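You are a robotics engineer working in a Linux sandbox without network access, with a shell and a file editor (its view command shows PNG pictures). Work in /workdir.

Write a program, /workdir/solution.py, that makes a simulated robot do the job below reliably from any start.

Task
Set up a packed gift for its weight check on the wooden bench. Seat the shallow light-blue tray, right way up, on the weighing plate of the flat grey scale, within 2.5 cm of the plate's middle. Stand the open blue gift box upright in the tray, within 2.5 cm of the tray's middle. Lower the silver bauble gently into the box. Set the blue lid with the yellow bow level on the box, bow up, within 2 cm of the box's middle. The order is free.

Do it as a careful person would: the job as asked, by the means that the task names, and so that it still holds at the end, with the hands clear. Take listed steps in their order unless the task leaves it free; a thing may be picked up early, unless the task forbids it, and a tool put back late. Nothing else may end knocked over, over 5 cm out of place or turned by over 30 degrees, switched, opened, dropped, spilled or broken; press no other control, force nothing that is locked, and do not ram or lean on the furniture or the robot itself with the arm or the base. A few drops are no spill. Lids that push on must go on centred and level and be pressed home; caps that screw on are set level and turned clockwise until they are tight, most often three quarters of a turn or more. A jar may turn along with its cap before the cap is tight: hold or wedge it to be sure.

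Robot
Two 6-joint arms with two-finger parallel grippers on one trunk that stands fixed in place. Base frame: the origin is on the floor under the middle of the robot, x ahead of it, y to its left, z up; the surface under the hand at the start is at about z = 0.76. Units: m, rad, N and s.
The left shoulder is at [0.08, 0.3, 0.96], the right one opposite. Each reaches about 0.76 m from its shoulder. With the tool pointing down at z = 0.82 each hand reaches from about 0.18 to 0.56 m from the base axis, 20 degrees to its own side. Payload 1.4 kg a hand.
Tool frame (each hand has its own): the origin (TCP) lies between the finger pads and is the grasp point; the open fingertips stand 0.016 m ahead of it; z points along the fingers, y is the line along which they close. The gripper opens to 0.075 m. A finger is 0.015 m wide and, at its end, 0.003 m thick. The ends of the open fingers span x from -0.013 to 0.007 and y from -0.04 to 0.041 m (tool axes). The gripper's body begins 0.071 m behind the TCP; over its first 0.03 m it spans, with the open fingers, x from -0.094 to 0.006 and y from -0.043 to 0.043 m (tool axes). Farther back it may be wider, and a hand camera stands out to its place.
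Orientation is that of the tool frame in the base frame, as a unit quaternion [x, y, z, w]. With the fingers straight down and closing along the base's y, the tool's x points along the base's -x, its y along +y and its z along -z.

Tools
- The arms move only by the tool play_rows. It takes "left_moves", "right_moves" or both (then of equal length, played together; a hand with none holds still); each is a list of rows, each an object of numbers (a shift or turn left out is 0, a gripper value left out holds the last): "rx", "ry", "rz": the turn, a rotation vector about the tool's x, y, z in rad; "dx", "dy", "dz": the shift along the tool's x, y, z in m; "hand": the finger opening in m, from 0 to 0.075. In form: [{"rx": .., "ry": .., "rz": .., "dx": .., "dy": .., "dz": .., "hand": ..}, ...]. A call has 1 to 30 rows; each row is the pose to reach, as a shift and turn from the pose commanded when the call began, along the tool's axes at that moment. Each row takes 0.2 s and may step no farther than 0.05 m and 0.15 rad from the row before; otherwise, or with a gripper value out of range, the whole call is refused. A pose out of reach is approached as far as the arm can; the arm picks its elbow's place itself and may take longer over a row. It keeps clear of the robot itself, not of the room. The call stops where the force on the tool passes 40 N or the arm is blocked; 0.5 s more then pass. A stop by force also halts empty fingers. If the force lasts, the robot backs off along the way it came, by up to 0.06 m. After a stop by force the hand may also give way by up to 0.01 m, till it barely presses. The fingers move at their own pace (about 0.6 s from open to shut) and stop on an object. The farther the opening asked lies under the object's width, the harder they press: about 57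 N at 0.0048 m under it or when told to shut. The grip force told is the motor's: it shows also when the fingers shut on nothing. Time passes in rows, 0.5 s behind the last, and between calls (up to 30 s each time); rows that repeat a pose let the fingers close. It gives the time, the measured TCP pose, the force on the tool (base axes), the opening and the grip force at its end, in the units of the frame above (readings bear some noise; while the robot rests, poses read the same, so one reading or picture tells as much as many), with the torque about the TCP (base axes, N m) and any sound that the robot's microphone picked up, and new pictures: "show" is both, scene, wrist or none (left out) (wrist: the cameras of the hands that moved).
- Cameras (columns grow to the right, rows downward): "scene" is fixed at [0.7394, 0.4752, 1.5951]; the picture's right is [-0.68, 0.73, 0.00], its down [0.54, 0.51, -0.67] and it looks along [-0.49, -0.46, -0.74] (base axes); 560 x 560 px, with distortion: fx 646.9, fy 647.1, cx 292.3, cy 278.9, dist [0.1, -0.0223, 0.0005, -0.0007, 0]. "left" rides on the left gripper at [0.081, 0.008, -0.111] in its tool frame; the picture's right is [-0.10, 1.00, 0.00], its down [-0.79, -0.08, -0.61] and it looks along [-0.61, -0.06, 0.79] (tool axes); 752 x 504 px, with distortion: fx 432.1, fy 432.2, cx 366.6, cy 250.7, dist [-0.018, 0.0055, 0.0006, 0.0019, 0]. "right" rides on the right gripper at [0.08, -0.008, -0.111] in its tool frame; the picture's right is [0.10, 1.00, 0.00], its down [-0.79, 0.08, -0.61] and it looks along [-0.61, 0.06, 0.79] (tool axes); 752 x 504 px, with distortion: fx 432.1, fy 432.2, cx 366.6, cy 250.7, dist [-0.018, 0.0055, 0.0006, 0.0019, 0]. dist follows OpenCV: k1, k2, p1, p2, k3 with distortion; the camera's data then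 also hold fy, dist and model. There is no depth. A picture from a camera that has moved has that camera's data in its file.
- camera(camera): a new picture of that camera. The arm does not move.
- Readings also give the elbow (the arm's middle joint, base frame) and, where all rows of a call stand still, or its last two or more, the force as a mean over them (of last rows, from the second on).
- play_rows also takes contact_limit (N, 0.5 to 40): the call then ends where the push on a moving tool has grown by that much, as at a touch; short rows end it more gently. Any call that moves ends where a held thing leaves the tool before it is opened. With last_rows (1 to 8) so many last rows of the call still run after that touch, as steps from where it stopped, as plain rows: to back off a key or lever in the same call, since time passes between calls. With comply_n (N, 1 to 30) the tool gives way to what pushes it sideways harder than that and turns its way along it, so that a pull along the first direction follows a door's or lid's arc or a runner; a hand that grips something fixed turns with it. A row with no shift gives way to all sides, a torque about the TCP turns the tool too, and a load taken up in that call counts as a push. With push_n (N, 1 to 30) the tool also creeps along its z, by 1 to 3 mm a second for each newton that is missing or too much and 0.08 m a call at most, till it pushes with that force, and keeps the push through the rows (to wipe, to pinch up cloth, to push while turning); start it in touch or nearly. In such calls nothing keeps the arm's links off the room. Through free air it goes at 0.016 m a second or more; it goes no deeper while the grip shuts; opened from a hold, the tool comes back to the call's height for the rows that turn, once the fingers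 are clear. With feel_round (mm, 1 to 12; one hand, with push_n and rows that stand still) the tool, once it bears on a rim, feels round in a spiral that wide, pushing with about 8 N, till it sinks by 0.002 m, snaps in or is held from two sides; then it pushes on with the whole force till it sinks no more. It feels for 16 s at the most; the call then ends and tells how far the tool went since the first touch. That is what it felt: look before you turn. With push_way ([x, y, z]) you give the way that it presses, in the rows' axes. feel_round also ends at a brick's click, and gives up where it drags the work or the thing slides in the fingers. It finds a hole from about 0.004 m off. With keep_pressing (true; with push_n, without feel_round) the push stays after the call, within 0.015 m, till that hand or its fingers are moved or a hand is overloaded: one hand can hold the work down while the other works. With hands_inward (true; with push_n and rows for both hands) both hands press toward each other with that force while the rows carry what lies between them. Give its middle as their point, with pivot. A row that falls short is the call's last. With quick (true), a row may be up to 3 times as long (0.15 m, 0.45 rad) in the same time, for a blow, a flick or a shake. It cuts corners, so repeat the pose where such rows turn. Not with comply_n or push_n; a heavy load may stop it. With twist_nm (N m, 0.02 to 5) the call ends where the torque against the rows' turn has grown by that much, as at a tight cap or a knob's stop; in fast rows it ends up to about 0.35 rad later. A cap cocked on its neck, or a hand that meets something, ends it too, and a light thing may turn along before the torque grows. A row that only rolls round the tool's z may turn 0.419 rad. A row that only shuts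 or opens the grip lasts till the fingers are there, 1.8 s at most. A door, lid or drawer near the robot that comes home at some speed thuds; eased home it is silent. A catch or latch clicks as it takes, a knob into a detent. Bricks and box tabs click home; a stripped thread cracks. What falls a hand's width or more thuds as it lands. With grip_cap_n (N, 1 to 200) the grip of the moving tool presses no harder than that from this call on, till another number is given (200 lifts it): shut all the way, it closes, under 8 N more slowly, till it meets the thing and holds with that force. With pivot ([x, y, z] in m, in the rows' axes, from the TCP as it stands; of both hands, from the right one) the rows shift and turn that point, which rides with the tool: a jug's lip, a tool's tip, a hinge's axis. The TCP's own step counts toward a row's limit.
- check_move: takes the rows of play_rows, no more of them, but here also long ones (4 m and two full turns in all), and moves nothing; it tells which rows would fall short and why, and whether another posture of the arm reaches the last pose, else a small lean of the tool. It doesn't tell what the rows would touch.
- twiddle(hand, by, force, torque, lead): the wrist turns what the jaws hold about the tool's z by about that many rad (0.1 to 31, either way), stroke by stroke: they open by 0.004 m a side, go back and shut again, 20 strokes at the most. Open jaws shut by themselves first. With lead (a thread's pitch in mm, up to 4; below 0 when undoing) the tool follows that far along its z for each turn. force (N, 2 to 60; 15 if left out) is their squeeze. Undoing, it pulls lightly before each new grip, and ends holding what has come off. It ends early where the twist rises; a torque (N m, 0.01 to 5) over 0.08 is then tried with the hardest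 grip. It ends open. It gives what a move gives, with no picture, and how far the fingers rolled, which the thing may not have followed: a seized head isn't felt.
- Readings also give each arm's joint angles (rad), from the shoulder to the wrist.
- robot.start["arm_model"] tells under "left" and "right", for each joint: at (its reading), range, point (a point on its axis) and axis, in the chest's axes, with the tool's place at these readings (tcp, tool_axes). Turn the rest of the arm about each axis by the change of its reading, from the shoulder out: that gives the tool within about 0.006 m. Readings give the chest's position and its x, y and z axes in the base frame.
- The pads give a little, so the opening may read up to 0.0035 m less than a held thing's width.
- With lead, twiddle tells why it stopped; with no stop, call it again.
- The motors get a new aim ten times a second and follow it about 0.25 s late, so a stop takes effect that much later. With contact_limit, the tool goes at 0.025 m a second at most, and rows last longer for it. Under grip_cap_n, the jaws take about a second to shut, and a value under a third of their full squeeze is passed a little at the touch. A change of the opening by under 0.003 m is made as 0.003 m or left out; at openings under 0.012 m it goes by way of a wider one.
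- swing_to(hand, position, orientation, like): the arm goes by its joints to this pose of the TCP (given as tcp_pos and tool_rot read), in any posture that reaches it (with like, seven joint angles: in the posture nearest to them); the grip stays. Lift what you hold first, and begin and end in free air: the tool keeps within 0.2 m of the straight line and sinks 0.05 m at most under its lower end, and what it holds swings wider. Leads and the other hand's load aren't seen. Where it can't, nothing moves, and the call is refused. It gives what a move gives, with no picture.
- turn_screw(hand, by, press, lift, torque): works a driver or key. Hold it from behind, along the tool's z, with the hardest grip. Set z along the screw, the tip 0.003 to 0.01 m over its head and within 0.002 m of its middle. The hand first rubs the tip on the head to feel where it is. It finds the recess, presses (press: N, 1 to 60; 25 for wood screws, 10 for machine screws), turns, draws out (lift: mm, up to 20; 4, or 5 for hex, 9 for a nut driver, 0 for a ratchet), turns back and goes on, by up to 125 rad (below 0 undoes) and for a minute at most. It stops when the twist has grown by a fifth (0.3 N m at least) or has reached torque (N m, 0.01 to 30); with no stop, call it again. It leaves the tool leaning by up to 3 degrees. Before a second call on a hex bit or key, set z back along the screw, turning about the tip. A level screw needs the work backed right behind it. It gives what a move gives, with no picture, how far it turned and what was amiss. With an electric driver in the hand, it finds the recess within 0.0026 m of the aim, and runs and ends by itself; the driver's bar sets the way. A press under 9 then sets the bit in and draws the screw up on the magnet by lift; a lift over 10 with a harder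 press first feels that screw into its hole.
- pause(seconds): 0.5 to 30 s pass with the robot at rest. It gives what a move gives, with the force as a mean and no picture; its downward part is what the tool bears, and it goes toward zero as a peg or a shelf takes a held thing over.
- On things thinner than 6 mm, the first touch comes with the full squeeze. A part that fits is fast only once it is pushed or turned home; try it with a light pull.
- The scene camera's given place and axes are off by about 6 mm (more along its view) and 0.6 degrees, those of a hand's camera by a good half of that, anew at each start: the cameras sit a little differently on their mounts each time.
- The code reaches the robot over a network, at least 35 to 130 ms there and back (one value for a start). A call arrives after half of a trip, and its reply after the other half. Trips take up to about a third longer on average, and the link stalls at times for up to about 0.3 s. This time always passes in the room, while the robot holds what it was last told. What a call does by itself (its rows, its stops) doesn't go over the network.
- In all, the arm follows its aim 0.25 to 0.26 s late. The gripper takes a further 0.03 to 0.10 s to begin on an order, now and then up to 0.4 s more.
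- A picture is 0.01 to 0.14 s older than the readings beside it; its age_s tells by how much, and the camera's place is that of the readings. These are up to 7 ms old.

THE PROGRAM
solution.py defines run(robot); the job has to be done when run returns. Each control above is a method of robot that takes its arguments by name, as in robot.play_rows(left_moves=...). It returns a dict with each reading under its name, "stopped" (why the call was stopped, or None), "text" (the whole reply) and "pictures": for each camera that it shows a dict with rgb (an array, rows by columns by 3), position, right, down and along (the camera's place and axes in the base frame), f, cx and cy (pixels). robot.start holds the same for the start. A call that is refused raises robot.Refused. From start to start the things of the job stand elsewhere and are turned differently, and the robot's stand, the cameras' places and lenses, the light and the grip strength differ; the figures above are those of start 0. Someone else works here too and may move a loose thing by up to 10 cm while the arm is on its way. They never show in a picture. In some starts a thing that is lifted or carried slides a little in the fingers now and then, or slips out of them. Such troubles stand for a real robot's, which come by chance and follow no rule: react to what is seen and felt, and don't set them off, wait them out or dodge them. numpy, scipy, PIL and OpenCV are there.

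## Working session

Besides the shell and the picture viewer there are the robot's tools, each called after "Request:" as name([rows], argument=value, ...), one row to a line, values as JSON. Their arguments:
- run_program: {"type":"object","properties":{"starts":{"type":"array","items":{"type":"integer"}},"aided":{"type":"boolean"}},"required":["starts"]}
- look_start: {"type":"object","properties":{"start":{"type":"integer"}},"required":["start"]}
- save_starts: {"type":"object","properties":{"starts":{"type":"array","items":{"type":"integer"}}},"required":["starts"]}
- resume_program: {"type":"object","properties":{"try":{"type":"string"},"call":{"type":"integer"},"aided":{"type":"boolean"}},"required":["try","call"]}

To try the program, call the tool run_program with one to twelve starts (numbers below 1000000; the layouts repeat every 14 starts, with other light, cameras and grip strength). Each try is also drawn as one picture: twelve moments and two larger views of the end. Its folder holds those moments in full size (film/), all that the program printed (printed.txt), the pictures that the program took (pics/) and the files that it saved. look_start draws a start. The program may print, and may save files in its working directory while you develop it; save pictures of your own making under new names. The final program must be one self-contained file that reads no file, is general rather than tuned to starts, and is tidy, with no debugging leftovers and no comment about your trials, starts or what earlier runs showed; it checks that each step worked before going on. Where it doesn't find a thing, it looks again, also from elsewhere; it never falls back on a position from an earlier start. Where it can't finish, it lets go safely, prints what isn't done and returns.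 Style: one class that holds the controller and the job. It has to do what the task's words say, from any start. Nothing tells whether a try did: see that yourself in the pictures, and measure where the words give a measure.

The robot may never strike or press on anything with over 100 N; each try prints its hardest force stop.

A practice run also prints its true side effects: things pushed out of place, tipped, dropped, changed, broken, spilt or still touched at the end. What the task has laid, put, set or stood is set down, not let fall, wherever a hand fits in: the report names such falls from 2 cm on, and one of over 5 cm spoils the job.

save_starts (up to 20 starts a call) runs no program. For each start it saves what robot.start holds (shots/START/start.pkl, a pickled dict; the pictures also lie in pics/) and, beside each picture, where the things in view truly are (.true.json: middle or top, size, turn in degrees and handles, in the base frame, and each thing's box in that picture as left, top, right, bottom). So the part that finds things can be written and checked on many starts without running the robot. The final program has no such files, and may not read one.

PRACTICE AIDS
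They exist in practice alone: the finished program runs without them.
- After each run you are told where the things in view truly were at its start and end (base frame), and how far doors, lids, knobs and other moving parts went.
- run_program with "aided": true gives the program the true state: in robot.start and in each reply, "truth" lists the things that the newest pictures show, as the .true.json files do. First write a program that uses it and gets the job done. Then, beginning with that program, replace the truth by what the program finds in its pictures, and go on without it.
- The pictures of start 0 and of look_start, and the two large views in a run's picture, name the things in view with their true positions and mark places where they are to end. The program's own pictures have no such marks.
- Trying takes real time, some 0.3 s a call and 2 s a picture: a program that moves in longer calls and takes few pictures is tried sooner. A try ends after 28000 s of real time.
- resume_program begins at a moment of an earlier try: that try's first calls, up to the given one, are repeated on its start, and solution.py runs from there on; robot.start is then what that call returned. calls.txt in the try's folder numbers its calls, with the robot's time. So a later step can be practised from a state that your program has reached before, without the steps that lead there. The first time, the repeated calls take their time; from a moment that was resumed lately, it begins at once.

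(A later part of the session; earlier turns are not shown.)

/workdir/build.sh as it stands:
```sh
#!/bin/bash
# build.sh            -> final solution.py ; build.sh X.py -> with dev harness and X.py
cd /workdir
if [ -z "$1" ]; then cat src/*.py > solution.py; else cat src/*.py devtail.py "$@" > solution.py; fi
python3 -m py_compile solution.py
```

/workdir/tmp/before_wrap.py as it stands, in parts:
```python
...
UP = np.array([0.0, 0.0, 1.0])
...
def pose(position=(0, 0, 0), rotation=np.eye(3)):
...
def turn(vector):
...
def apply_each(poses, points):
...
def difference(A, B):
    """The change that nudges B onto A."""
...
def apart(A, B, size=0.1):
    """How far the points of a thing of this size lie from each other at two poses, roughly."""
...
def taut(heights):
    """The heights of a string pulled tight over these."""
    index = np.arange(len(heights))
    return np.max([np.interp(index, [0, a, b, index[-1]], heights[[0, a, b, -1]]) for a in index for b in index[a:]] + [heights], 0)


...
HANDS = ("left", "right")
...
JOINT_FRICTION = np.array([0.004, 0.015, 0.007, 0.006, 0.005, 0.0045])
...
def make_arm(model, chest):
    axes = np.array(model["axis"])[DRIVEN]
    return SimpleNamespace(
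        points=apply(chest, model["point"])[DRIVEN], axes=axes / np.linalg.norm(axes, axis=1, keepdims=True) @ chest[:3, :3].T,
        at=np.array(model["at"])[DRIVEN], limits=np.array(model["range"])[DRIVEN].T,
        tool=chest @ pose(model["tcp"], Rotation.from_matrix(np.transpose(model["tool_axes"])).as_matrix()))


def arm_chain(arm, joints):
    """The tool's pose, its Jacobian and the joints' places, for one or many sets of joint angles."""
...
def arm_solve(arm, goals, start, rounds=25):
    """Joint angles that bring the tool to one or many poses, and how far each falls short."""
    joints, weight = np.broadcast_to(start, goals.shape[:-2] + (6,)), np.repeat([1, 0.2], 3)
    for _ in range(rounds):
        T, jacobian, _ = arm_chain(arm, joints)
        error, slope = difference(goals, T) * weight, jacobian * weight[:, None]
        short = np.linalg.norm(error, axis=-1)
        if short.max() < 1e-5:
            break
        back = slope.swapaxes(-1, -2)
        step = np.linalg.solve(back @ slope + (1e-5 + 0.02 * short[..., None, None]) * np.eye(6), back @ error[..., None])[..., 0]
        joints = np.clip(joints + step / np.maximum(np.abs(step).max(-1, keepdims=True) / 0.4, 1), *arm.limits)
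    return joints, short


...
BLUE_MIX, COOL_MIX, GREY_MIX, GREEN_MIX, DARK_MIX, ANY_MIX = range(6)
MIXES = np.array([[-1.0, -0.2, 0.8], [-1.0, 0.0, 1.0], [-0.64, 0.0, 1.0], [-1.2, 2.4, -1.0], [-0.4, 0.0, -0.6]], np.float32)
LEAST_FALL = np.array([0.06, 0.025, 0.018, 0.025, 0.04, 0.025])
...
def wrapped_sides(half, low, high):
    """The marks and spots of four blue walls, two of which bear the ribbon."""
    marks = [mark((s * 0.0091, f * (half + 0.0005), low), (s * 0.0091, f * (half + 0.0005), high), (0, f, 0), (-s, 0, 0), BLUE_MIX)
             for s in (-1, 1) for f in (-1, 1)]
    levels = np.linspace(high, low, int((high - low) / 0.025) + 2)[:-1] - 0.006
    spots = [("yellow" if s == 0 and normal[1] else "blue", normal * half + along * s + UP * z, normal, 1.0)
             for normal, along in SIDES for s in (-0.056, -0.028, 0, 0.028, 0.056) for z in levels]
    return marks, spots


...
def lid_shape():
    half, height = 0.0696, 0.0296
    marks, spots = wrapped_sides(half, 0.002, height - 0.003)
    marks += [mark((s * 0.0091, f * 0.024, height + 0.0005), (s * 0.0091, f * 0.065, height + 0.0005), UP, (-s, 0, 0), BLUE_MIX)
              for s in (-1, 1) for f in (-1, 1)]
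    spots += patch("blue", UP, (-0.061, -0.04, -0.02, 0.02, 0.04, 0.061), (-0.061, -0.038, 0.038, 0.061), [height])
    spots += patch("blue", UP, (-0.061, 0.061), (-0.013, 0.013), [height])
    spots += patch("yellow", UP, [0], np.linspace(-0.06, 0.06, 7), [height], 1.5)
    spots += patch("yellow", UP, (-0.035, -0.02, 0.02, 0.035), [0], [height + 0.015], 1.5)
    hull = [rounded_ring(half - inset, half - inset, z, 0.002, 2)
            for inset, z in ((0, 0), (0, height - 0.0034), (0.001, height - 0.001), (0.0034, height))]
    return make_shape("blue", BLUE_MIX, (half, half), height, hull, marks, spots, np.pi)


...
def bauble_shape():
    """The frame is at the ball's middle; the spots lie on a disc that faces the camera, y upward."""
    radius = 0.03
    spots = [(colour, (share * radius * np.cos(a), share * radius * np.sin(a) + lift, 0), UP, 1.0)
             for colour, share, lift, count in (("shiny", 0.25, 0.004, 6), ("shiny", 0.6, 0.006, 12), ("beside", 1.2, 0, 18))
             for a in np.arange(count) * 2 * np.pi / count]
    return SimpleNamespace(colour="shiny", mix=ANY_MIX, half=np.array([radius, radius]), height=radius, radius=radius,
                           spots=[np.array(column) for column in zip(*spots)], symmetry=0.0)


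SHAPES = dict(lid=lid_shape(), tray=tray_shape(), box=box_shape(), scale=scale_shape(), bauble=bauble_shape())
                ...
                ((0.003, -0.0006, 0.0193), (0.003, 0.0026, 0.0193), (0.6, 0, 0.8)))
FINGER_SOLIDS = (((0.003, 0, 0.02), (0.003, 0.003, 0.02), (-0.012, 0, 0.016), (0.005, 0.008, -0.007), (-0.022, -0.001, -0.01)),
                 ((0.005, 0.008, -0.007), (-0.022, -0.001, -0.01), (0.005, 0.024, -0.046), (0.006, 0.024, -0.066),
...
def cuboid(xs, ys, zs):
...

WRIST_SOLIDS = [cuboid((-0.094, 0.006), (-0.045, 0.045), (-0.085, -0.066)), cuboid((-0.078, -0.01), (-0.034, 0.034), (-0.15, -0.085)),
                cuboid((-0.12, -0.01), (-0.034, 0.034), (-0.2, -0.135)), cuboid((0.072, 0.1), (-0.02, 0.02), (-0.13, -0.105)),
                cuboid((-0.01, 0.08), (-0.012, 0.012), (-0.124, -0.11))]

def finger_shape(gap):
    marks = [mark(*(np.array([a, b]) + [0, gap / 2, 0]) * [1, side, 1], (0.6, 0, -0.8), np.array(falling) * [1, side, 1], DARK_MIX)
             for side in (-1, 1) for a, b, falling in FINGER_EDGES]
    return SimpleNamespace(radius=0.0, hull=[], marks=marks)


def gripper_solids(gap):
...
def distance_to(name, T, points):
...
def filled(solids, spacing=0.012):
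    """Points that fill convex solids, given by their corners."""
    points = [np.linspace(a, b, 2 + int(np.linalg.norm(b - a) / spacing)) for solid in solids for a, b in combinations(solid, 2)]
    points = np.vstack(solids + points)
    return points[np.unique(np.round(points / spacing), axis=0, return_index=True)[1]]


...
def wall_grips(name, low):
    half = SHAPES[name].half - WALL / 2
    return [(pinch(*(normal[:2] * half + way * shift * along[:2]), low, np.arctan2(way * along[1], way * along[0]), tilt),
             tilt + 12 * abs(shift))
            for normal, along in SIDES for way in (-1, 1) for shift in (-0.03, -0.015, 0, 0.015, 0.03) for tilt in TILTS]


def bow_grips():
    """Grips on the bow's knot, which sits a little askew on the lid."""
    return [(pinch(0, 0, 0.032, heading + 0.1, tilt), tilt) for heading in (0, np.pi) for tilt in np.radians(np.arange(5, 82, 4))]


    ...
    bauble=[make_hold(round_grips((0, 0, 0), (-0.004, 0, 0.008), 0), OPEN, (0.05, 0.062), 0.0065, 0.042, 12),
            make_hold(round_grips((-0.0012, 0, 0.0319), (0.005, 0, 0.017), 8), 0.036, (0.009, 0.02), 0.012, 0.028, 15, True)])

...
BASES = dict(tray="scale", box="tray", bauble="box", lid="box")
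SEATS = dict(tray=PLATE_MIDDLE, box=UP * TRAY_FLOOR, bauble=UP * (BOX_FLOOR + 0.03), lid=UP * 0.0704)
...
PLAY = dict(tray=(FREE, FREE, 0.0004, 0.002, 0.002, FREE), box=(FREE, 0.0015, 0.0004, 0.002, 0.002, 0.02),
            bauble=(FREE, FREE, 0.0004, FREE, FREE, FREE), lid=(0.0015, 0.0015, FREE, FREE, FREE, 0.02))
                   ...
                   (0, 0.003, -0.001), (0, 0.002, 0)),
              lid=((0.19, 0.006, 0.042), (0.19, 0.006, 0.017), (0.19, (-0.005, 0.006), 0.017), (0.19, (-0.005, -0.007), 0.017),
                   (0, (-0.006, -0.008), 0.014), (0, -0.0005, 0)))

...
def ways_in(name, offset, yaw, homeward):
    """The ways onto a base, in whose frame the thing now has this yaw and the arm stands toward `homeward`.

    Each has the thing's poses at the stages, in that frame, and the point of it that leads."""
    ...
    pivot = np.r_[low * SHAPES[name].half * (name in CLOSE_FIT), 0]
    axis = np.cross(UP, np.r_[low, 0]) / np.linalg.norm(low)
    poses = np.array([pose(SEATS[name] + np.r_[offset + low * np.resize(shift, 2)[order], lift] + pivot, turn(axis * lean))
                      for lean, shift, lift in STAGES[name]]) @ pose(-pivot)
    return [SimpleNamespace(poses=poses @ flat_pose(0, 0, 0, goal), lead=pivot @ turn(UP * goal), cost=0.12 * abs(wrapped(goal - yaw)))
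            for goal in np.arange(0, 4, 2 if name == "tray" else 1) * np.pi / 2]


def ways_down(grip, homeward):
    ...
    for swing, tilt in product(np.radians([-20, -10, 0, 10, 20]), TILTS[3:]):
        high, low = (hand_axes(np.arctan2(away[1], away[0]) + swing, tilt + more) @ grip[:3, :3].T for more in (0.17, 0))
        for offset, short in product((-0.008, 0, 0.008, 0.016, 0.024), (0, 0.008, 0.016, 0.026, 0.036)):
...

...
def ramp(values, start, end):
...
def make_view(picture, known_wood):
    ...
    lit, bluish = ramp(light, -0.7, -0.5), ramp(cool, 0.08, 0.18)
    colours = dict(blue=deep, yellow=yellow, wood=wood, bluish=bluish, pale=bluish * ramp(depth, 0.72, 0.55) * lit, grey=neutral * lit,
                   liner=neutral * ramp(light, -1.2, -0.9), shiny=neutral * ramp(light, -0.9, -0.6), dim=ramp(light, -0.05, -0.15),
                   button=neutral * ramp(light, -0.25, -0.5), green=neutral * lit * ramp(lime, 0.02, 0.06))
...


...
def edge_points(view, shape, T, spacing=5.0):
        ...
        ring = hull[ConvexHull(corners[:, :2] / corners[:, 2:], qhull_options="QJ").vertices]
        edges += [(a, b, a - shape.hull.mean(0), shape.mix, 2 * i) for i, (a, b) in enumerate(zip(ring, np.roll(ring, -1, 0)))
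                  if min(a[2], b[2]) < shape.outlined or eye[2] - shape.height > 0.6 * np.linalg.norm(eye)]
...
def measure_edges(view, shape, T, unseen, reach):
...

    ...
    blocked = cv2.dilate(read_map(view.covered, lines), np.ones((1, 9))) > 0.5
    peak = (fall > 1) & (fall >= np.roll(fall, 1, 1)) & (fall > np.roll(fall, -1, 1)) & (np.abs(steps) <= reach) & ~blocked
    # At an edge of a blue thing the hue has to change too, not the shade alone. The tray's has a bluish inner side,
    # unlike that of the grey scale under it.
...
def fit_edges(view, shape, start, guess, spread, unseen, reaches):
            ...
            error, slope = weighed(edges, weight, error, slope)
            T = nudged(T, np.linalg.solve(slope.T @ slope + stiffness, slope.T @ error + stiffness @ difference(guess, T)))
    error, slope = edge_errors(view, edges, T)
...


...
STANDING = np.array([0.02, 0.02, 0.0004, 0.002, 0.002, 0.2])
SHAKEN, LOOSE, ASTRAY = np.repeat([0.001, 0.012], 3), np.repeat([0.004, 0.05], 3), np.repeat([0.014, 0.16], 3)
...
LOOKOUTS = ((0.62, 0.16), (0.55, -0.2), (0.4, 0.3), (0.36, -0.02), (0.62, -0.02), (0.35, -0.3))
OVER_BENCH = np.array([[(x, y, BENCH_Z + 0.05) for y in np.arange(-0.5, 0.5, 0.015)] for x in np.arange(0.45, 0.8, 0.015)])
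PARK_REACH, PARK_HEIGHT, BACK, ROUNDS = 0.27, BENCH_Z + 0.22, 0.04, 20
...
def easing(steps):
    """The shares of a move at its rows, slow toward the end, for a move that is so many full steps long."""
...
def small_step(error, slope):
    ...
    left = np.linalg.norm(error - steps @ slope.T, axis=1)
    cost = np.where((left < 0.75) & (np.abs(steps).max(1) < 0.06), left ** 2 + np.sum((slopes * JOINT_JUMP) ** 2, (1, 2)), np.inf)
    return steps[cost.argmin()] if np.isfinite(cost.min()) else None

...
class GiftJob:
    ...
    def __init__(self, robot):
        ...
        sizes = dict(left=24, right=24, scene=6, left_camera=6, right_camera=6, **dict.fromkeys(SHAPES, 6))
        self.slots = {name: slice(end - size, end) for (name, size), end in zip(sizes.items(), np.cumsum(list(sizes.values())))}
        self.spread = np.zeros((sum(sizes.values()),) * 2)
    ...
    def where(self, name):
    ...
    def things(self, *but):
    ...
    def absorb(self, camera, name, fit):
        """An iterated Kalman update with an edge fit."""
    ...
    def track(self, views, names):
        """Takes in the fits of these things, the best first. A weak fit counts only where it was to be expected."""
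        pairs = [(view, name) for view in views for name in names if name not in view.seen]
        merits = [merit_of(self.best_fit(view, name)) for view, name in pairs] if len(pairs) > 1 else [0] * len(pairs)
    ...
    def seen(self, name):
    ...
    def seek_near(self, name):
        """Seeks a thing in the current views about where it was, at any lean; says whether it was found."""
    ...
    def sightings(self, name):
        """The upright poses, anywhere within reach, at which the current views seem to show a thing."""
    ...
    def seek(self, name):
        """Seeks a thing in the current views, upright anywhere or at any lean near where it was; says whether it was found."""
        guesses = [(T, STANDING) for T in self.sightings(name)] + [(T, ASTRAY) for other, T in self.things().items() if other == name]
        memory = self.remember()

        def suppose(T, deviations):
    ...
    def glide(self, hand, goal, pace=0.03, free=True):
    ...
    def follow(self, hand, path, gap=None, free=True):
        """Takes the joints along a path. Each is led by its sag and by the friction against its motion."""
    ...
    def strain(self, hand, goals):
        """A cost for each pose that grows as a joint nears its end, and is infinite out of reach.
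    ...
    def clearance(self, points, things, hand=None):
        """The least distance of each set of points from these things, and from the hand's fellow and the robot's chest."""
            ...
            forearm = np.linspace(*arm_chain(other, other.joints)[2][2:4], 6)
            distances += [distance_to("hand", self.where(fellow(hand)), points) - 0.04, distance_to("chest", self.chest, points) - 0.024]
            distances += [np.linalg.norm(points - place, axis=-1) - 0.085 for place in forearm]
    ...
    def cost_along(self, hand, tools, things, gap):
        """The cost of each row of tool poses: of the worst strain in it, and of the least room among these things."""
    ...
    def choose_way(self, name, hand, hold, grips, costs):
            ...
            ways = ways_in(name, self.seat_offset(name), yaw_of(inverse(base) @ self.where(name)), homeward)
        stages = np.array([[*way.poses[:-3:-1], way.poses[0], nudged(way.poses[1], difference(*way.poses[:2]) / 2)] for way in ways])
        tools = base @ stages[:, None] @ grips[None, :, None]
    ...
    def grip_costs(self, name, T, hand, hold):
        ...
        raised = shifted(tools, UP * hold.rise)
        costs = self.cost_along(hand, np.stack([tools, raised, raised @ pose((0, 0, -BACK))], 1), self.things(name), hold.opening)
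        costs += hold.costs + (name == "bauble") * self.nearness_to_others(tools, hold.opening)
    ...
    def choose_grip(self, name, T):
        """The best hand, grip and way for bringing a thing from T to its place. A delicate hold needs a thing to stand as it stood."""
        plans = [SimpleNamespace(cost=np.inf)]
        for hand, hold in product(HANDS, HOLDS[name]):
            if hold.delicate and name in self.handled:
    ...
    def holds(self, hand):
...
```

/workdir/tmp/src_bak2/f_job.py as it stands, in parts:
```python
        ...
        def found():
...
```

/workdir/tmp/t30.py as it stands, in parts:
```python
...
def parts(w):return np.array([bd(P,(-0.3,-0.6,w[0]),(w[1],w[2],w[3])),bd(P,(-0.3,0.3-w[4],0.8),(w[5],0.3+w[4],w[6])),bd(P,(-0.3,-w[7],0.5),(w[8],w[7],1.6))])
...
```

```bash
cd /workdir; cat > tmp/wrap.py <<'E'
import glob
F={f[4]:f for f in glob.glob('src/*.py')}
B={ # break before these substrings
'a97':['for a in index for b'],'a121':['axes=axes /'],'a154':['back @ error'],
'b11':['[-1.2, 2.4'],'b45':['(0, f, 0)'],'b71':['UP, (-s, 0, 0)'],'b89':['for inset, z in'],
'b110':['(0.005, 0.008, -0.007)'],'b129':['np.array(falling)'],'b135':['for side in'],'b182':['for solid in solids'],
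'b224':['np.arctan2(way'],'b226':['for shift in'],'b231':['for heading in'],'b254':['0.036, (0.009'],
'b301':['turn(axis'],'b303':['cost=0.12'],'b312':['for more in'],
'c183':['for i, (a, b)'],'c275':['slope.T @ error'],
'd16':['for x in np.arange(0.45'],'d55':['left ** 2 +'],'d76':['for (name, size)'],
'e19':['distance_to("chest"'],'e59':['for way in ways'],'e71':['self.things(name), hold'],'f256':['if name not in'],
}
R={
'b33':'''    """A shape whose frame is at the middle of its underside.

    From the height `outlined` up, its outline shows from above only."""''',
'b39':'''    return SimpleNamespace(colour=colour, mix=mix, half=np.array(half), height=height, radius=0.0, hull=np.vstack(hull),
                           marks=marks, symmetry=symmetry, outlined=outlined,''',
'b40':'''                           spots=[np.array(column) for column in zip(*spots)])''',
'b97':'''             for colour, share, lift, count in rings''',
'b123':'''WRIST_SOLIDS = [cuboid((-0.094, 0.006), (-0.045, 0.045), (-0.085, -0.066)),
                cuboid((-0.078, -0.01), (-0.034, 0.034), (-0.15, -0.085)),''',
'b124':'''                cuboid((-0.12, -0.01), (-0.034, 0.034), (-0.2, -0.135)),
                cuboid((0.072, 0.1), (-0.02, 0.02), (-0.13, -0.105)),''',
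'b194':'''        lengths = np.maximum(np.linalg.norm(points, axis=1, keepdims=True), 0.01)
        return np.vstack([points / lengths, -UP]) * SHAPES[name].radius''',
'b266':'''# The play (m, rad) that a thing has in its place, and how far off the middle a close fit may seem while it goes in.''',
'b278':'''              lid=((0.19, 0.006, 0.042), (0.19, 0.006, 0.017),
                   (0.19, (-0.005, 0.006), 0.017), (0.19, (-0.005, -0.007), 0.017),''',
'b314':'''            heights = np.outer([0.106, short + 0.035, short], UP)
            places = SEATS["bauble"] + np.outer([-0.008, offset, offset], away) + heights''',
'c17':'''    """The colour of the bench's wood in a picture. Where little of it shows, its `known` colour prevails."""''',
'c23':'''    alike = sample[np.abs(warmth - np.log(known[0] / known[2])) < 0.09]
    return np.median(np.vstack([alike, np.tile(known, (150, 1))]), axis=0)''',
'c37':'''    colours = dict(blue=deep, yellow=yellow, wood=wood, bluish=bluish, pale=bluish * ramp(depth, 0.72, 0.55) * lit,
                   grey=neutral * lit, dim=ramp(light, -0.05, -0.15),''',
'c38':'''                   liner=neutral * ramp(light, -1.2, -0.9), shiny=neutral * ramp(light, -0.9, -0.6),''',
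'c93':'''    """Which points of a thing the others hide; with `outline`, also those in front of a thing of like colour."""''',
'c105':'''    """For many poses (camera frame), how well the colours fit: near 1 for a whole match, below 0 for bare bench.''',
'c199':'''    """Seeks the shape's edges within `reach` steps of where T puts them. A step is a pixel, or more near the lens."""''',
'c227':'''    peak = (fall > 1) & (fall >= np.roll(fall, 1, 1)) & (fall > np.roll(fall, -1, 1))
    peak &= (np.abs(steps) <= reach) & ~blocked''',
'c308':'''        # Unlike a white patch on the bench, a mirror ball has dim parts. In the box, its outline will do.''',
'd51':'''    """A step of the joints that mends an error with the least sticking and jumping; None if it is not small."""''',
'd87':'''            arm.drag = np.c_[np.zeros(6), JOINT_FRICTION]
            arm.drag_spread = np.eye(2) * (JOINT_FRICTION[:, None, None] * [1, 0.3]) ** 2''',
'd184':'''        fit = SimpleNamespace(pose=square, error=np.zeros(6), slope=np.diag(np.reciprocal(PLAY[name])))
        self.absorb(BASES[name], name, fit)''',
'd291':'''        distances = [np.linalg.norm(places - arm.points[0], axis=1) for arm in self.arms.values()]
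        places = places[np.min(distances, axis=0) < 0.78]''',
'd305':'''        """Seeks a thing in the current views, upright anywhere or leaning where it was; says whether it was found."""''',
'd306':'''        guesses = [(T, STANDING) for T in self.sightings(name)]
        if name in self.frames:
            guesses.append((self.where(name), ASTRAY))''',
'd329':'''        rotation = Rotation.from_quat(self.readings[hand + "_tool_rot"]).as_matrix()
        arm.read = pose(self.readings[hand + "_tcp_pos"], rotation)''',
'd338':'''        jacobian = arm_chain(arm, arm.joints)[1]
        arm.joints = arm.joints + np.linalg.lstsq(jacobian, difference(read, arm.read), rcond=0.01)[0]''',
'd379':'''        path = np.hstack([np.interp(easing(steps[-1]) * steps[-1], steps, joint) for joint in joints.T])
        self.follow(hand, path, gap, free)''',
'e10':'''        least = np.maximum(arm.limits[0], [-np.inf, -np.inf, elbow, -np.inf, 0.25, -np.inf])
        margin = np.minimum(joints - least, arm.limits[1] - joints).min(-1)''',
'e14':'''        """The least distance of each set of points from these things, and from the hand's fellow and the chest."""''',
'e40':'''        corners = apply_each(tools, np.vstack(gripper_solids(gap) + WRIST_SOLIDS))
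        distances = KDTree(unknown[:, :2]).query(corners[..., :2])[0]''',
'e62':'''        total = self.cost_along(hand, np.concatenate(tools), things, hold.widths[1]).reshape(len(ways), -1)''',
'e68':'''        """What each grip of a hold costs on a thing that stands at T. Grips like those already tried cost more."""''',
'e77':'''        """The best hand, grip and way for bringing a thing from T to its place.

        A delicate hold is only for a thing that has not been handled yet."""''',
'e97':'''        clear = self.clearance(points, self.things(name)) > 0.02
        places = places[(bare.mean(1) > 0.8) & clear & (apart(places, T) > 0.03)]''',
'e117':'''            costs = np.minimum(self.strain(hand, goals), 9) + 0.5 * np.arange(len(goals))
            self.glide(hand, goals[costs.argmin()], 0.015)''',
'f25':'''        """Looks again and makes sure of these things. Of a held bauble, which the fingers hide, their gap tells."""''',
'f29':'''            felt = name == "bauble" and parent in HANDS and self.holds(parent)
            if not (self.seen(name) or felt or self.seek_near(name)):''',
'f170':'''        """Moves a thing to a free place from which it costs less than the bound; says whether there was one."""''',
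}
for k,f in F.items():
    L=open(f).read().split('\n')
    for i,l in enumerate(L):
        key=k+str(i+1)
        if key in R:assert len(l)>120,key;L[i]=R[key]
        elif key in B:
            assert len(l)>120,key
            at=l.rindex(B[key][0]) if key=='b110' else l.index(B[key][0]);st=[]
            for j,c in enumerate(l[:at]):
                if c in '([{':st.append(j)
                elif c in ')]}' and st:st.pop()
            ind=st[-1]+1 if st else len(l)-len(l.lstrip())
            L[i]=l[:at].rstrip()+'\n'+' '*ind+l[at:]
    s='\n'.join(L)
    s=s.replace("    radius = 0.03\n    spots = [(colour, (share","    radius = 0.03\n    rings = ((\"shiny\", 0.25, 0.004, 6), (\"shiny\", 0.6, 0.006, 12), (\"beside\", 1.2, 0, 18))\n    spots = [(colour, (share")
    open(f,'w').write(s)
E
python3 tmp/wrap.py; ./build.sh; awk 'length>120{print FNR": "$0}' solution.py; wc -l solution.py; python3 - <<'E'
import ast,difflib
def norm(p):
    t=ast.parse(open(p).read())
    for n in ast.walk(t):
        if isinstance(n,(ast.FunctionDef,ast.ClassDef,ast.Module)) and ast.get_docstring(n):n.body=n.body[1:] or [ast.Pass()]
    return ast.unparse(t).split('\n')
d=[l for l in difflib.unified_diff(norm('/workdir/tmp/before_wrap.py'),norm('/workdir/solution.py'),lineterm='',n=0) if l[0] in '+-']
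print(len(d));print('\n'.join(l[:75] for l in d if l[0]=='-'))
E
```

```text
1754 solution.py
60
--- 
-    return SimpleNamespace(colour=colour, mix=mix, half=np.array(half), he
-    spots = [(colour, (share * radius * np.cos(a), share * radius * np.sin
-        return np.vstack([points / np.maximum(np.linalg.norm(points, axis=
-            places = SEATS['bauble'] + np.outer([-0.008, offset, offset], 
-    return np.median(np.vstack([sample[np.abs(warmth - np.log(known[0] / k
-    colours = dict(blue=deep, yellow=yellow, wood=wood, bluish=bluish, pal
-    peak = (fall > 1) & (fall >= np.roll(fall, 1, 1)) & (fall > np.roll(fa
-            arm.drag, arm.drag_spread = (np.c_[np.zeros(6), JOINT_FRICTION
-        self.absorb(BASES[name], name, SimpleNamespace(pose=square, error=
-        places = places[np.min([np.linalg.norm(places - arm.points[0], axi
-        guesses = [(T, STANDING) for T in self.sightings(name)] + [(T, AST
-        arm.read = pose(self.readings[hand + '_tcp_pos'], Rotation.from_qu
-        arm.joints = arm.joints + np.linalg.lstsq(arm_chain(arm, arm.joint
-        self.follow(hand, np.hstack([np.interp(easing(steps[-1]) * steps[-
-        margin = np.minimum(joints - np.maximum(arm.limits[0], [-9, -9, el
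-        distances = KDTree(unknown[:, :2]).query(apply_each(tools, np.vsta
-        total = self.cost_along(hand, tools.reshape(-1, *tools.shape[2:]),
-        places = places[(bare.mean(1) > 0.8) & (self.clearance(points, sel
-            self.glide(hand, goals[np.argmin(np.minimum(self.strain(hand, 
-            if not (self.seen(name) or (name == 'bauble' and parent in HAN
```

```bash
cd /workdir && ./build.sh && wc -l solution.py && python3 -c "import ast;ast.parse(open('solution.py').read())" && sed -n 1,60p solution.py && ls runs | tail -20
```

```text
1754 solution.py
"""Packs a gift on a scale: the tray on the plate, the box in the tray, the bauble in the box, the lid on the box.

The things are found by fitting their shapes to the edges in the pictures. One Kalman filter joins these fits with the
arms' readings, so that each hand is steered by where it truly is. The job goes in rounds: look at everything, then
bring the first thing that is not in its place.
"""
from contextlib import suppress
from copy import deepcopy
from itertools import combinations, product
from types import SimpleNamespace

import cv2
import numpy as np
from scipy.ndimage import binary_opening
from scipy.spatial import ConvexHull, KDTree
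from scipy.spatial.transform import Rotation

UP = np.array([0.0, 0.0, 1.0])


# ---------------------------------------------------------------- poses (4 x 4 matrices)

def pose(position=(0, 0, 0), rotation=np.eye(3)):
    T = np.zeros(np.broadcast_shapes(np.shape(position)[:-1], np.shape(rotation)[:-2]) + (4, 4))
    T[..., :3, :3], T[..., :3, 3], T[..., 3, 3] = rotation, position, 1
    return T


def turn(vector):
    return Rotation.from_rotvec(vector).as_matrix()


def flat_pose(x, y, z, yaw):
    return pose((x, y, z), turn(UP * yaw))


def inverse(T):
    return pose(-T[:3, :3].T @ T[:3, 3], T[:3, :3].T)


def apply(T, points):
    return np.asarray(points) @ T[:3, :3].T + T[:3, 3]


def apply_each(poses, points):
    return points @ poses[:, :3, :3].swapaxes(1, 2) + poses[:, None, :3, 3]


def nudged(T, change):
    """T shifted by change[:3] and turned about its own origin by change[3:], in the parent's axes."""
    return pose(T[..., :3, 3] + change[..., :3], turn(change[..., 3:]) @ T[..., :3, :3])


def shifted(T, shift):
    return pose(T[..., :3, 3] + shift, T[..., :3, :3])


def difference(A, B):
    """The change that nudges B onto A."""
    rotation = Rotation.from_matrix(A[..., :3, :3] @ B[..., :3, :3].swapaxes(-1, -2))
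028_start39
028_start49
029_start33
030_start33
031_start33
032_start101
032_start102
032_start103
032_start107
032_start108
032_start109
032_start111
033_start112
033_start113
033_start114
033_start115
033_start118
033_start119
033_start120
033_start124
```

Request:
run_program(starts=[126,127,128,129,130,131,132])

```text
start 126: the program ran to its end; ended at 380 s after 169 calls; force stops 0; side effects: none; picture: runs/034_start126/film.png
truly, at the start (base frame, m): weighing tray middle [0.324, 0.339, 0.766], turned -90.0 degrees; parcel scale pan top [0.558, 0.03, 0.778], turned -90.0 degrees; gift box middle [0.377, -0.181, 0.808], turned -80.0 degrees; weighing tray floor top [0.324, 0.339, 0.762], turned -90.0 degrees; round bauble middle [0.589, 0.16, 0.797], turned 177.0 degrees; gift box top [0.377, -0.181, 0.764], turned -80.0 degrees; box lid middle [0.291, 0.076, 0.786], turned -81.0 degrees; stock card middle [0.525, -0.4, 0.76], turned -87.0 degrees; tall glitter penguin middle [0.582, 0.401, 0.942], turned -98.0 degrees; ink pad middle [0.65, -0.33, 0.768], turned -90.0 degrees; parcel scale tare button middle [0.454, -0.025, 0.779], slid to -0.0 (shut 0.0, open 0.002); parcel scale middle [0.54, 0.03, 0.769], turned -90.0 degrees; small glitter penguin middle [0.341, 0.68, 0.886], turned -90.0 degrees
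truly, at the end (base frame, m): weighing tray middle [0.554, 0.03, 0.784], turned -90.0 degrees; gift box middle [0.556, 0.014, 0.828], turned -91.0 degrees; box lid middle [0.556, 0.014, 0.877], turned 0.0 degrees; tall glitter penguin middle [0.582, 0.401, 0.942], turned -98.0 degrees; stock card middle [0.525, -0.4, 0.76], turned -87.0 degrees; parcel scale tare button middle [0.454, -0.025, 0.779], slid to -0.0 (shut 0.0, open 0.002); top right bench drawer middle [0.47, 0.17, 0.629], slid to 0.0 (shut 0.0, open 0.42); parcel scale middle [0.54, 0.03, 0.769], turned -90.0 degrees; ink pad middle [0.65, -0.33, 0.768], turned -90.0 degrees; small glitter penguin middle [0.341, 0.68, 0.886], turned -90.0 degrees
truly, parts that move: parcel scale tare button slides from 0 (shut) to 2 (open) mm: -0 at the start, -0 to -0 on the way, -0 at the end; top right bench drawer slides from 0 (shut) to 420 (open) mm: 0 at the start, 0 to 0 on the way, 0 at the end; middle right bench drawer slides from 0 (shut) to 420 (open) mm: 0 at the start, 0 to 0 on the way, 0 at the end; printer switch turns from 9 (shut) to -9 (open) degrees: 9 at the start, 9 to 9 on the way, 9 at the end; turntable switch turns from 9 (shut) to -9 (open) degrees: 9 at the start, 9 to 9 on the way, 9 at the end; print key slides from 0 (shut) to 2 (open) mm: -0 at the start, -0 to -0 on the way, -0 at the end; printer lid turns from 0 (shut) to 100 (open) degrees: -0 at the start, -0 to -0 on the way, -0 at the end
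The gift is packed and stands on the scale.

start 127: the program ran to its end; ended at 455 s after 195 calls; force stops 0; side effects: none; picture: runs/034_start127/film.png
truly, at the start (base frame, m): weighing tray middle [0.428, 0.383, 0.766], turned -90.0 degrees; parcel scale pan top [0.608, 0.03, 0.778], turned -90.0 degrees; gift box middle [0.388, -0.212, 0.808], turned -9.0 degrees; weighing tray floor top [0.428, 0.383, 0.762], turned -90.0 degrees; round bauble middle [0.612, 0.198, 0.797], turned -94.0 degrees; gift box top [0.388, -0.212, 0.764], turned -9.0 degrees; box lid middle [0.358, 0.083, 0.786], turned -130.0 degrees; stock card middle [0.575, -0.4, 0.76], turned -87.0 degrees; tall glitter penguin middle [0.632, 0.401, 0.942], turned -98.0 degrees; ink pad middle [0.7, -0.33, 0.768], turned -90.0 degrees; parcel scale tare button middle [0.504, -0.025, 0.779], slid to -0.0 (shut 0.0, open 0.002); parcel scale middle [0.59, 0.03, 0.769], turned -90.0 degrees
truly, at the end (base frame, m): weighing tray middle [0.611, 0.03, 0.784], turned -90.0 degrees; gift box middle [0.613, 0.034, 0.828], turned 0.0 degrees; box lid middle [0.614, 0.034, 0.877], turned 180.0 degrees; tall glitter penguin middle [0.632, 0.401, 0.942], turned -98.0 degrees; parcel scale tare button middle [0.504, -0.025, 0.779], slid to -0.0 (shut 0.0, open 0.002); stock card middle [0.575, -0.4, 0.76], turned -87.0 degrees; top right bench drawer middle [0.52, 0.17, 0.629], slid to 0.0 (shut 0.0, open 0.42); parcel scale middle [0.59, 0.03, 0.769], turned -90.0 degrees
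truly, parts that move: parcel scale tare button slides from 0 (shut) to 2 (open) mm: -0 at the start, -0 to -0 on the way, -0 at the end; top right bench drawer slides from 0 (shut) to 420 (open) mm: 0 at the start, 0 to 0 on the way, 0 at the end; middle right bench drawer slides from 0 (shut) to 420 (open) mm: 0 at the start, 0 to 0 on the way, 0 at the end; printer switch turns from 9 (shut) to -9 (open) degrees: 9 at the start, 9 to 9 on the way, 9 at the end; print key slides from 0 (shut) to 2 (open) mm: -0 at the start, -0 to -0 on the way, -0 at the end; printer lid turns from 0 (shut) to 100 (open) degrees: -0 at the start, -0 to -0 on the way, -0 at the end; left cupboard door turns from 0 (shut) to 100 (open) degrees: 0 at the start, 0 to 0 on the way, 0 at the end; turntable switch turns from 9 (shut) to -9 (open) degrees: 9 at the start, 9 to 9 on the way, 9 at the end
The gift is packed and stands on the scale.

start 128: the program ran to its end; ended at 408 s after 179 calls; force stops 0; side effects: none; picture: runs/034_start128/film.png
truly, at the start (base frame, m): weighing tray middle [0.391, 0.268, 0.766], turned -90.0 degrees; parcel scale pan top [0.558, -0.02, 0.778], turned -90.0 degrees; gift box middle [0.4, -0.258, 0.808], turned 16.0 degrees; weighing tray floor top [0.391, 0.268, 0.762], turned -90.0 degrees; round bauble middle [0.571, 0.139, 0.797], turned -27.0 degrees; gift box top [0.4, -0.258, 0.764], turned 16.0 degrees; box lid middle [0.282, -0.024, 0.786], turned 79.0 degrees; stock card middle [0.525, -0.45, 0.76], turned -87.0 degrees; parcel scale tare button middle [0.454, -0.075, 0.779], slid to -0.0 (shut 0.0, open 0.002); ink pad middle [0.65, -0.38, 0.768], turned -90.0 degrees; tall glitter penguin middle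 [0.582, 0.351, 0.942], turned -98.0 degrees; small glitter penguin middle [0.341, 0.63, 0.886], turned -90.0 degrees; parcel scale middle [0.54, -0.02, 0.769], turned -90.0 degrees
truly, at the end (base frame, m): weighing tray middle [0.56, -0.017, 0.784], turned -90.0 degrees; gift box middle [0.562, -0.014, 0.828], turned 0.0 degrees; box lid middle [0.562, -0.013, 0.877], turned 0.0 degrees; tall glitter penguin middle [0.582, 0.351, 0.942], turned -98.0 degrees; parcel scale tare button middle [0.454, -0.075, 0.779], slid to -0.0 (shut 0.0, open 0.002); stock card middle [0.525, -0.45, 0.76], turned -87.0 degrees; small glitter penguin middle [0.341, 0.63, 0.886], turned -90.0 degrees; parcel scale middle [0.54, -0.02, 0.769], turned -90.0 degrees; top right bench drawer middle [0.47, 0.12, 0.629], slid to 0.0 (shut 0.0, open 0.42); ink pad middle [0.65, -0.38, 0.768], turned -90.0 degrees
truly, parts that move: parcel scale tare button slides from 0 (shut) to 2 (open) mm: -0 at the start, -0 to -0 on the way, -0 at the end; top right bench drawer slides from 0 (shut) to 420 (open) mm: 0 at the start, 0 to 0 on the way, 0 at the end; middle right bench drawer slides from 0 (shut) to 420 (open) mm: 0 at the start, 0 to 0 on the way, 0 at the end; printer switch turns from 9 (shut) to -9 (open) degrees: 9 at the start, 9 to 9 on the way, 9 at the end; print key slides from 0 (shut) to 2 (open) mm: -0 at the start, -0 to -0 on the way, -0 at the end; printer lid turns from 0 (shut) to 100 (open) degrees: -0 at the start, -0 to -0 on the way, -0 at the end; turntable switch turns from 9 (shut) to -9 (open) degrees: 9 at the start, 9 to 9 on the way, 9 at the end; price checker switch turns from 9 (shut) to -9 (open) degrees: 9 at the start, 9 to 9 on the way, 9 at the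 end
The gift is packed and stands on the scale.

start 129: the program ran to its end; ended at 425 s after 195 calls; force stops 0; side effects: none; picture: runs/034_start129/film.png
truly, at the start (base frame, m): weighing tray middle [0.329, 0.24, 0.766], turned -90.0 degrees; parcel scale pan top [0.608, -0.02, 0.778], turned -90.0 degrees; gift box middle [0.453, -0.264, 0.808], turned 80.0 degrees; weighing tray floor top [0.329, 0.24, 0.762], turned -90.0 degrees; round bauble middle [0.63, 0.174, 0.797], turned 3.0 degrees; gift box top [0.453, -0.264, 0.764], turned 80.0 degrees; box lid middle [0.38, -0.012, 0.786], turned -82.0 degrees; tall glitter penguin middle [0.632, 0.351, 0.942], turned -98.0 degrees; stock card middle [0.575, -0.45, 0.76], turned -87.0 degrees; parcel scale tare button middle [0.504, -0.075, 0.779], slid to -0.0 (shut 0.0, open 0.002); ink pad middle [0.7, -0.38, 0.768], turned -90.0 degrees; small glitter penguin middle [0.391, 0.63, 0.886], turned -90.0 degrees; parcel scale middle [0.59, -0.02, 0.769], turned -90.0 degrees; rubber stamp middle [0.72, -0.495, 0.799], turned 0.0 degrees
truly, at the end (base frame, m): weighing tray middle [0.604, -0.015, 0.784], turned -90.0 degrees; gift box middle [0.606, -0.011, 0.828], turned 90.0 degrees; box lid middle [0.606, -0.01, 0.877], turned 180.0 degrees; parcel scale tare button middle [0.504, -0.075, 0.779], slid to -0.0 (shut 0.0, open 0.002); tall glitter penguin middle [0.632, 0.351, 0.942], turned -98.0 degrees; small glitter penguin middle [0.391, 0.63, 0.886], turned -90.0 degrees; stock card middle [0.575, -0.45, 0.76], turned -87.0 degrees
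truly, parts that move: parcel scale tare button slides from 0 (shut) to 2 (open) mm: -0 at the start, -0 to -0 on the way, -0 at the end; top right bench drawer slides from 0 (shut) to 420 (open) mm: 0 at the start, 0 to 0 on the way, 0 at the end; middle right bench drawer slides from 0 (shut) to 420 (open) mm: 0 at the start, 0 to 0 on the way, 0 at the end; printer switch turns from 9 (shut) to -9 (open) degrees: 9 at the start, 9 to 9 on the way, 9 at the end; turntable switch turns from 9 (shut) to -9 (open) degrees: 9 at the start, 9 to 9 on the way, 9 at the end; print key slides from 0 (shut) to 2 (open) mm: -0 at the start, -0 to -0 on the way, -0 at the end; printer lid turns from 0 (shut) to 100 (open) degrees: -0 at the start, -0 to -0 on the way, -0 at the end; price checker switch turns from 9 (shut) to -9 (open) degrees: 9 at the start, 9 to 9 on the way, 9 at the end
The gift is packed and stands on the scale.

start 130: the program ran to its end; ended at 500 s after 221 calls; force stops 0; side effects: none; picture: runs/034_start130/film.png
truly, at the start (base frame, m): weighing tray middle [0.504, 0.295, 0.766], turned -90.0 degrees; parcel scale pan top [0.658, -0.02, 0.778], turned -90.0 degrees; gift box middle [0.556, -0.221, 0.808], turned 19.0 degrees; weighing tray floor top [0.504, 0.295, 0.762], turned -90.0 degrees; round bauble middle [0.711, 0.164, 0.797], turned 55.0 degrees; box lid middle [0.421, 0.087, 0.786], turned -3.0 degrees; parcel scale tare button middle [0.554, -0.075, 0.779], slid to -0.0 (shut 0.0, open 0.002); tall glitter penguin middle [0.682, 0.351, 0.942], turned -98.0 degrees; stock card middle [0.625, -0.45, 0.76], turned -87.0 degrees; small glitter penguin middle [0.441, 0.63, 0.886], turned -90.0 degrees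; ink pad middle [0.75, -0.38, 0.768], turned -90.0 degrees; parcel scale middle [0.64, -0.02, 0.769], turned -90.0 degrees
truly, at the end (base frame, m): weighing tray middle [0.654, -0.011, 0.784], turned -90.0 degrees; gift box middle [0.657, -0.006, 0.828], turned 0.0 degrees; box lid middle [0.657, -0.005, 0.877], turned -1.0 degrees; parcel scale tare button middle [0.554, -0.075, 0.779], slid to -0.0 (shut 0.0, open 0.002); small glitter penguin middle [0.441, 0.63, 0.886], turned -90.0 degrees; tall glitter penguin middle [0.682, 0.351, 0.942], turned -98.0 degrees
truly, parts that move: parcel scale tare button slides from 0 (shut) to 2 (open) mm: -0 at the start, -0 to -0 on the way, -0 at the end; top right bench drawer slides from 0 (shut) to 420 (open) mm: 0 at the start, 0 to 0 on the way, 0 at the end; second left bench drawer slides from 0 (shut) to 420 (open) mm: 0 at the start, 0 to 0 on the way, 0 at the end; middle right bench drawer slides from 0 (shut) to 420 (open) mm: 0 at the start, 0 to 0 on the way, 0 at the end; printer switch turns from 9 (shut) to -9 (open) degrees: 9 at the start, 9 to 9 on the way, 9 at the end; print key slides from 0 (shut) to 2 (open) mm: -0 at the start, -0 to -0 on the way, -0 at the end; turntable switch turns from 9 (shut) to -9 (open) degrees: 9 at the start, 9 to 9 on the way, 9 at the end; turntable plate turns from 0 (shut) to 360 (open) degrees: -0 at the start, -0 to -0 on the way, -0 at the end
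The gift is packed and stands on the scale.

start 131: the program ran to its end; ended at 1539 s after 525 calls; force stops 0; side effects: bauble was dropped, not set down; picture: runs/034_start131/film.png
truly, at the start (base frame, m): weighing tray middle [0.377, 0.213, 0.766], turned -90.0 degrees; parcel scale pan top [0.658, 0.03, 0.778], turned -90.0 degrees; gift box middle [0.511, -0.213, 0.808], turned 80.0 degrees; weighing tray floor top [0.377, 0.213, 0.762], turned -90.0 degrees; round bauble middle [0.661, 0.183, 0.797], turned 105.0 degrees; box lid middle [0.418, 0.032, 0.786], turned 173.0 degrees; stock card middle [0.625, -0.4, 0.76], turned -87.0 degrees; tall glitter penguin middle [0.682, 0.401, 0.942], turned -98.0 degrees; parcel scale tare button middle [0.554, -0.025, 0.779], slid to -0.0 (shut 0.0, open 0.002); ink pad middle [0.75, -0.33, 0.768], turned -90.0 degrees; parcel scale middle [0.64, 0.03, 0.769], turned -90.0 degrees; small glitter penguin middle [0.441, 0.68, 0.886], turned -90.0 degrees
truly, at the end (base frame, m): weighing tray middle [0.661, 0.034, 0.784], turned -89.0 degrees; parcel scale pan top [0.658, 0.03, 0.778], turned -90.0 degrees; gift box middle [0.662, 0.028, 0.828], turned 90.0 degrees; weighing tray floor top [0.661, 0.034, 0.78], turned -89.0 degrees; round bauble middle [0.376, 0.587, 0.796], turned 110.0 degrees; gift box top [0.662, 0.028, 0.784], turned 90.0 degrees; box lid middle [0.418, 0.032, 0.786], turned 173.0 degrees; stock card middle [0.625, -0.4, 0.76], turned -87.0 degrees; parcel scale tare button middle [0.554, -0.025, 0.779], slid to -0.0 (shut 0.0, open 0.002); tall glitter penguin middle [0.682, 0.401, 0.942], turned -98.0 degrees
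truly, parts that move: parcel scale tare button slides from 0 (shut) to 2 (open) mm: -0 at the start, -0 to -0 on the way, -0 at the end; top right bench drawer slides from 0 (shut) to 420 (open) mm: 0 at the start, 0 to 0 on the way, 0 at the end; middle right bench drawer slides from 0 (shut) to 420 (open) mm: 0 at the start, 0 to 0 on the way, 0 at the end; printer switch turns from 9 (shut) to -9 (open) degrees: 9 at the start, 9 to 9 on the way, 9 at the end; printer lid turns from 0 (shut) to 100 (open) degrees: -0 at the start, -0 to -0 on the way, -0 at the end; print key slides from 0 (shut) to 2 (open) mm: -0 at the start, -0 to -0 on the way, -0 at the end; turntable switch turns from 9 (shut) to -9 (open) degrees: 9 at the start, 9 to 9 on the way, 9 at the end
Trouble: the left arm did not finish its move (stopped in row 13 (left hand): the held thing left the tool; the commanded pose is now the measured one).
Trouble: the bauble is nowhere to be seen.
Trouble: the bauble is nowhere to be seen.
Trouble: the bauble is nowhere to be seen.
Trouble: the bauble is nowhere to be seen.
Trouble: the bauble is nowhere to be seen.
Trouble: the bauble is nowhere to be seen.
Trouble: the bauble is nowhere to be seen.
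Trouble: the bauble is nowhere to be seen.
Trouble: the bauble is nowhere to be seen.
Trouble: the bauble is nowhere to be seen.
Trouble: the bauble is nowhere to be seen.
Trouble: the bauble is nowhere to be seen.
Trouble: the bauble is nowhere to be seen.
Trouble: the bauble is nowhere to be seen.
Trouble: the bauble is nowhere to be seen.
Trouble: the bauble is nowhere to be seen.
Trouble: the bauble is nowhere to be seen.
Trouble: the bauble is nowhere to be seen.
Not in place: bauble, lid.

start 132: the program ran to its end; ended at 494 s after 232 calls; force stops 0; side effects: none; picture: runs/034_start132/film.png
truly, at the start (base frame, m): weighing tray middle [0.348, 0.265, 0.766], turned -90.0 degrees; parcel scale pan top [0.608, 0.03, 0.778], turned -90.0 degrees; gift box middle [0.443, -0.262, 0.808], turned -68.0 degrees; weighing tray floor top [0.348, 0.265, 0.762], turned -90.0 degrees; round bauble middle [0.527, 0.162, 0.797], turned -180.0 degrees; gift box top [0.443, -0.262, 0.764], turned -68.0 degrees; box lid middle [0.367, -0.065, 0.786], turned -168.0 degrees; stock card middle [0.575, -0.4, 0.76], turned -87.0 degrees; tall glitter penguin middle [0.632, 0.401, 0.942], turned -98.0 degrees; ink pad middle [0.7, -0.33, 0.768], turned -90.0 degrees; parcel scale tare button middle [0.504, -0.025, 0.779], slid to -0.0 (shut 0.0, open 0.002); parcel scale middle [0.59, 0.03, 0.769], turned -90.0 degrees; rubber stamp middle [0.72, -0.445, 0.799], turned 0.0 degrees; turntable switch middle [0.819, -0.33, 0.788], turned to 9.0 degrees (shut 9.0, open -9.0)
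truly, at the end (base frame, m): weighing tray middle [0.606, 0.025, 0.784], turned -90.0 degrees; gift box middle [0.608, 0.012, 0.828], turned -89.0 degrees; box lid middle [0.608, 0.011, 0.877], turned 0.0 degrees; tall glitter penguin middle [0.632, 0.401, 0.942], turned -98.0 degrees; stock card middle [0.575, -0.4, 0.76], turned -87.0 degrees; parcel scale tare button middle [0.504, -0.025, 0.779], slid to -0.0 (shut 0.0, open 0.002); top right bench drawer middle [0.52, 0.17, 0.629], slid to 0.0 (shut 0.0, open 0.42); parcel scale middle [0.59, 0.03, 0.769], turned -90.0 degrees
truly, parts that move: parcel scale tare button slides from 0 (shut) to 2 (open) mm: -0 at the start, -0 to -0 on the way, -0 at the end; turntable switch turns from 9 (shut) to -9 (open) degrees: 9 at the start, 9 to 9 on the way, 9 at the end; top right bench drawer slides from 0 (shut) to 420 (open) mm: 0 at the start, 0 to 0 on the way, 0 at the end; middle right bench drawer slides from 0 (shut) to 420 (open) mm: 0 at the start, 0 to 0 on the way, 0 at the end; printer switch turns from 9 (shut) to -9 (open) degrees: 9 at the start, 9 to 9 on the way, 9 at the end; print key slides from 0 (shut) to 2 (open) mm: -0 at the start, -0 to -0 on the way, -0 at the end; printer lid turns from 0 (shut) to 100 (open) degrees: -0 at the start, -0 to -0 on the way, -0 at the end; left cupboard door turns from 0 (shut) to 100 (open) degrees: 0 at the start, 0 to 0 on the way, 0 at the end
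The gift is packed and stands on the scale.
```

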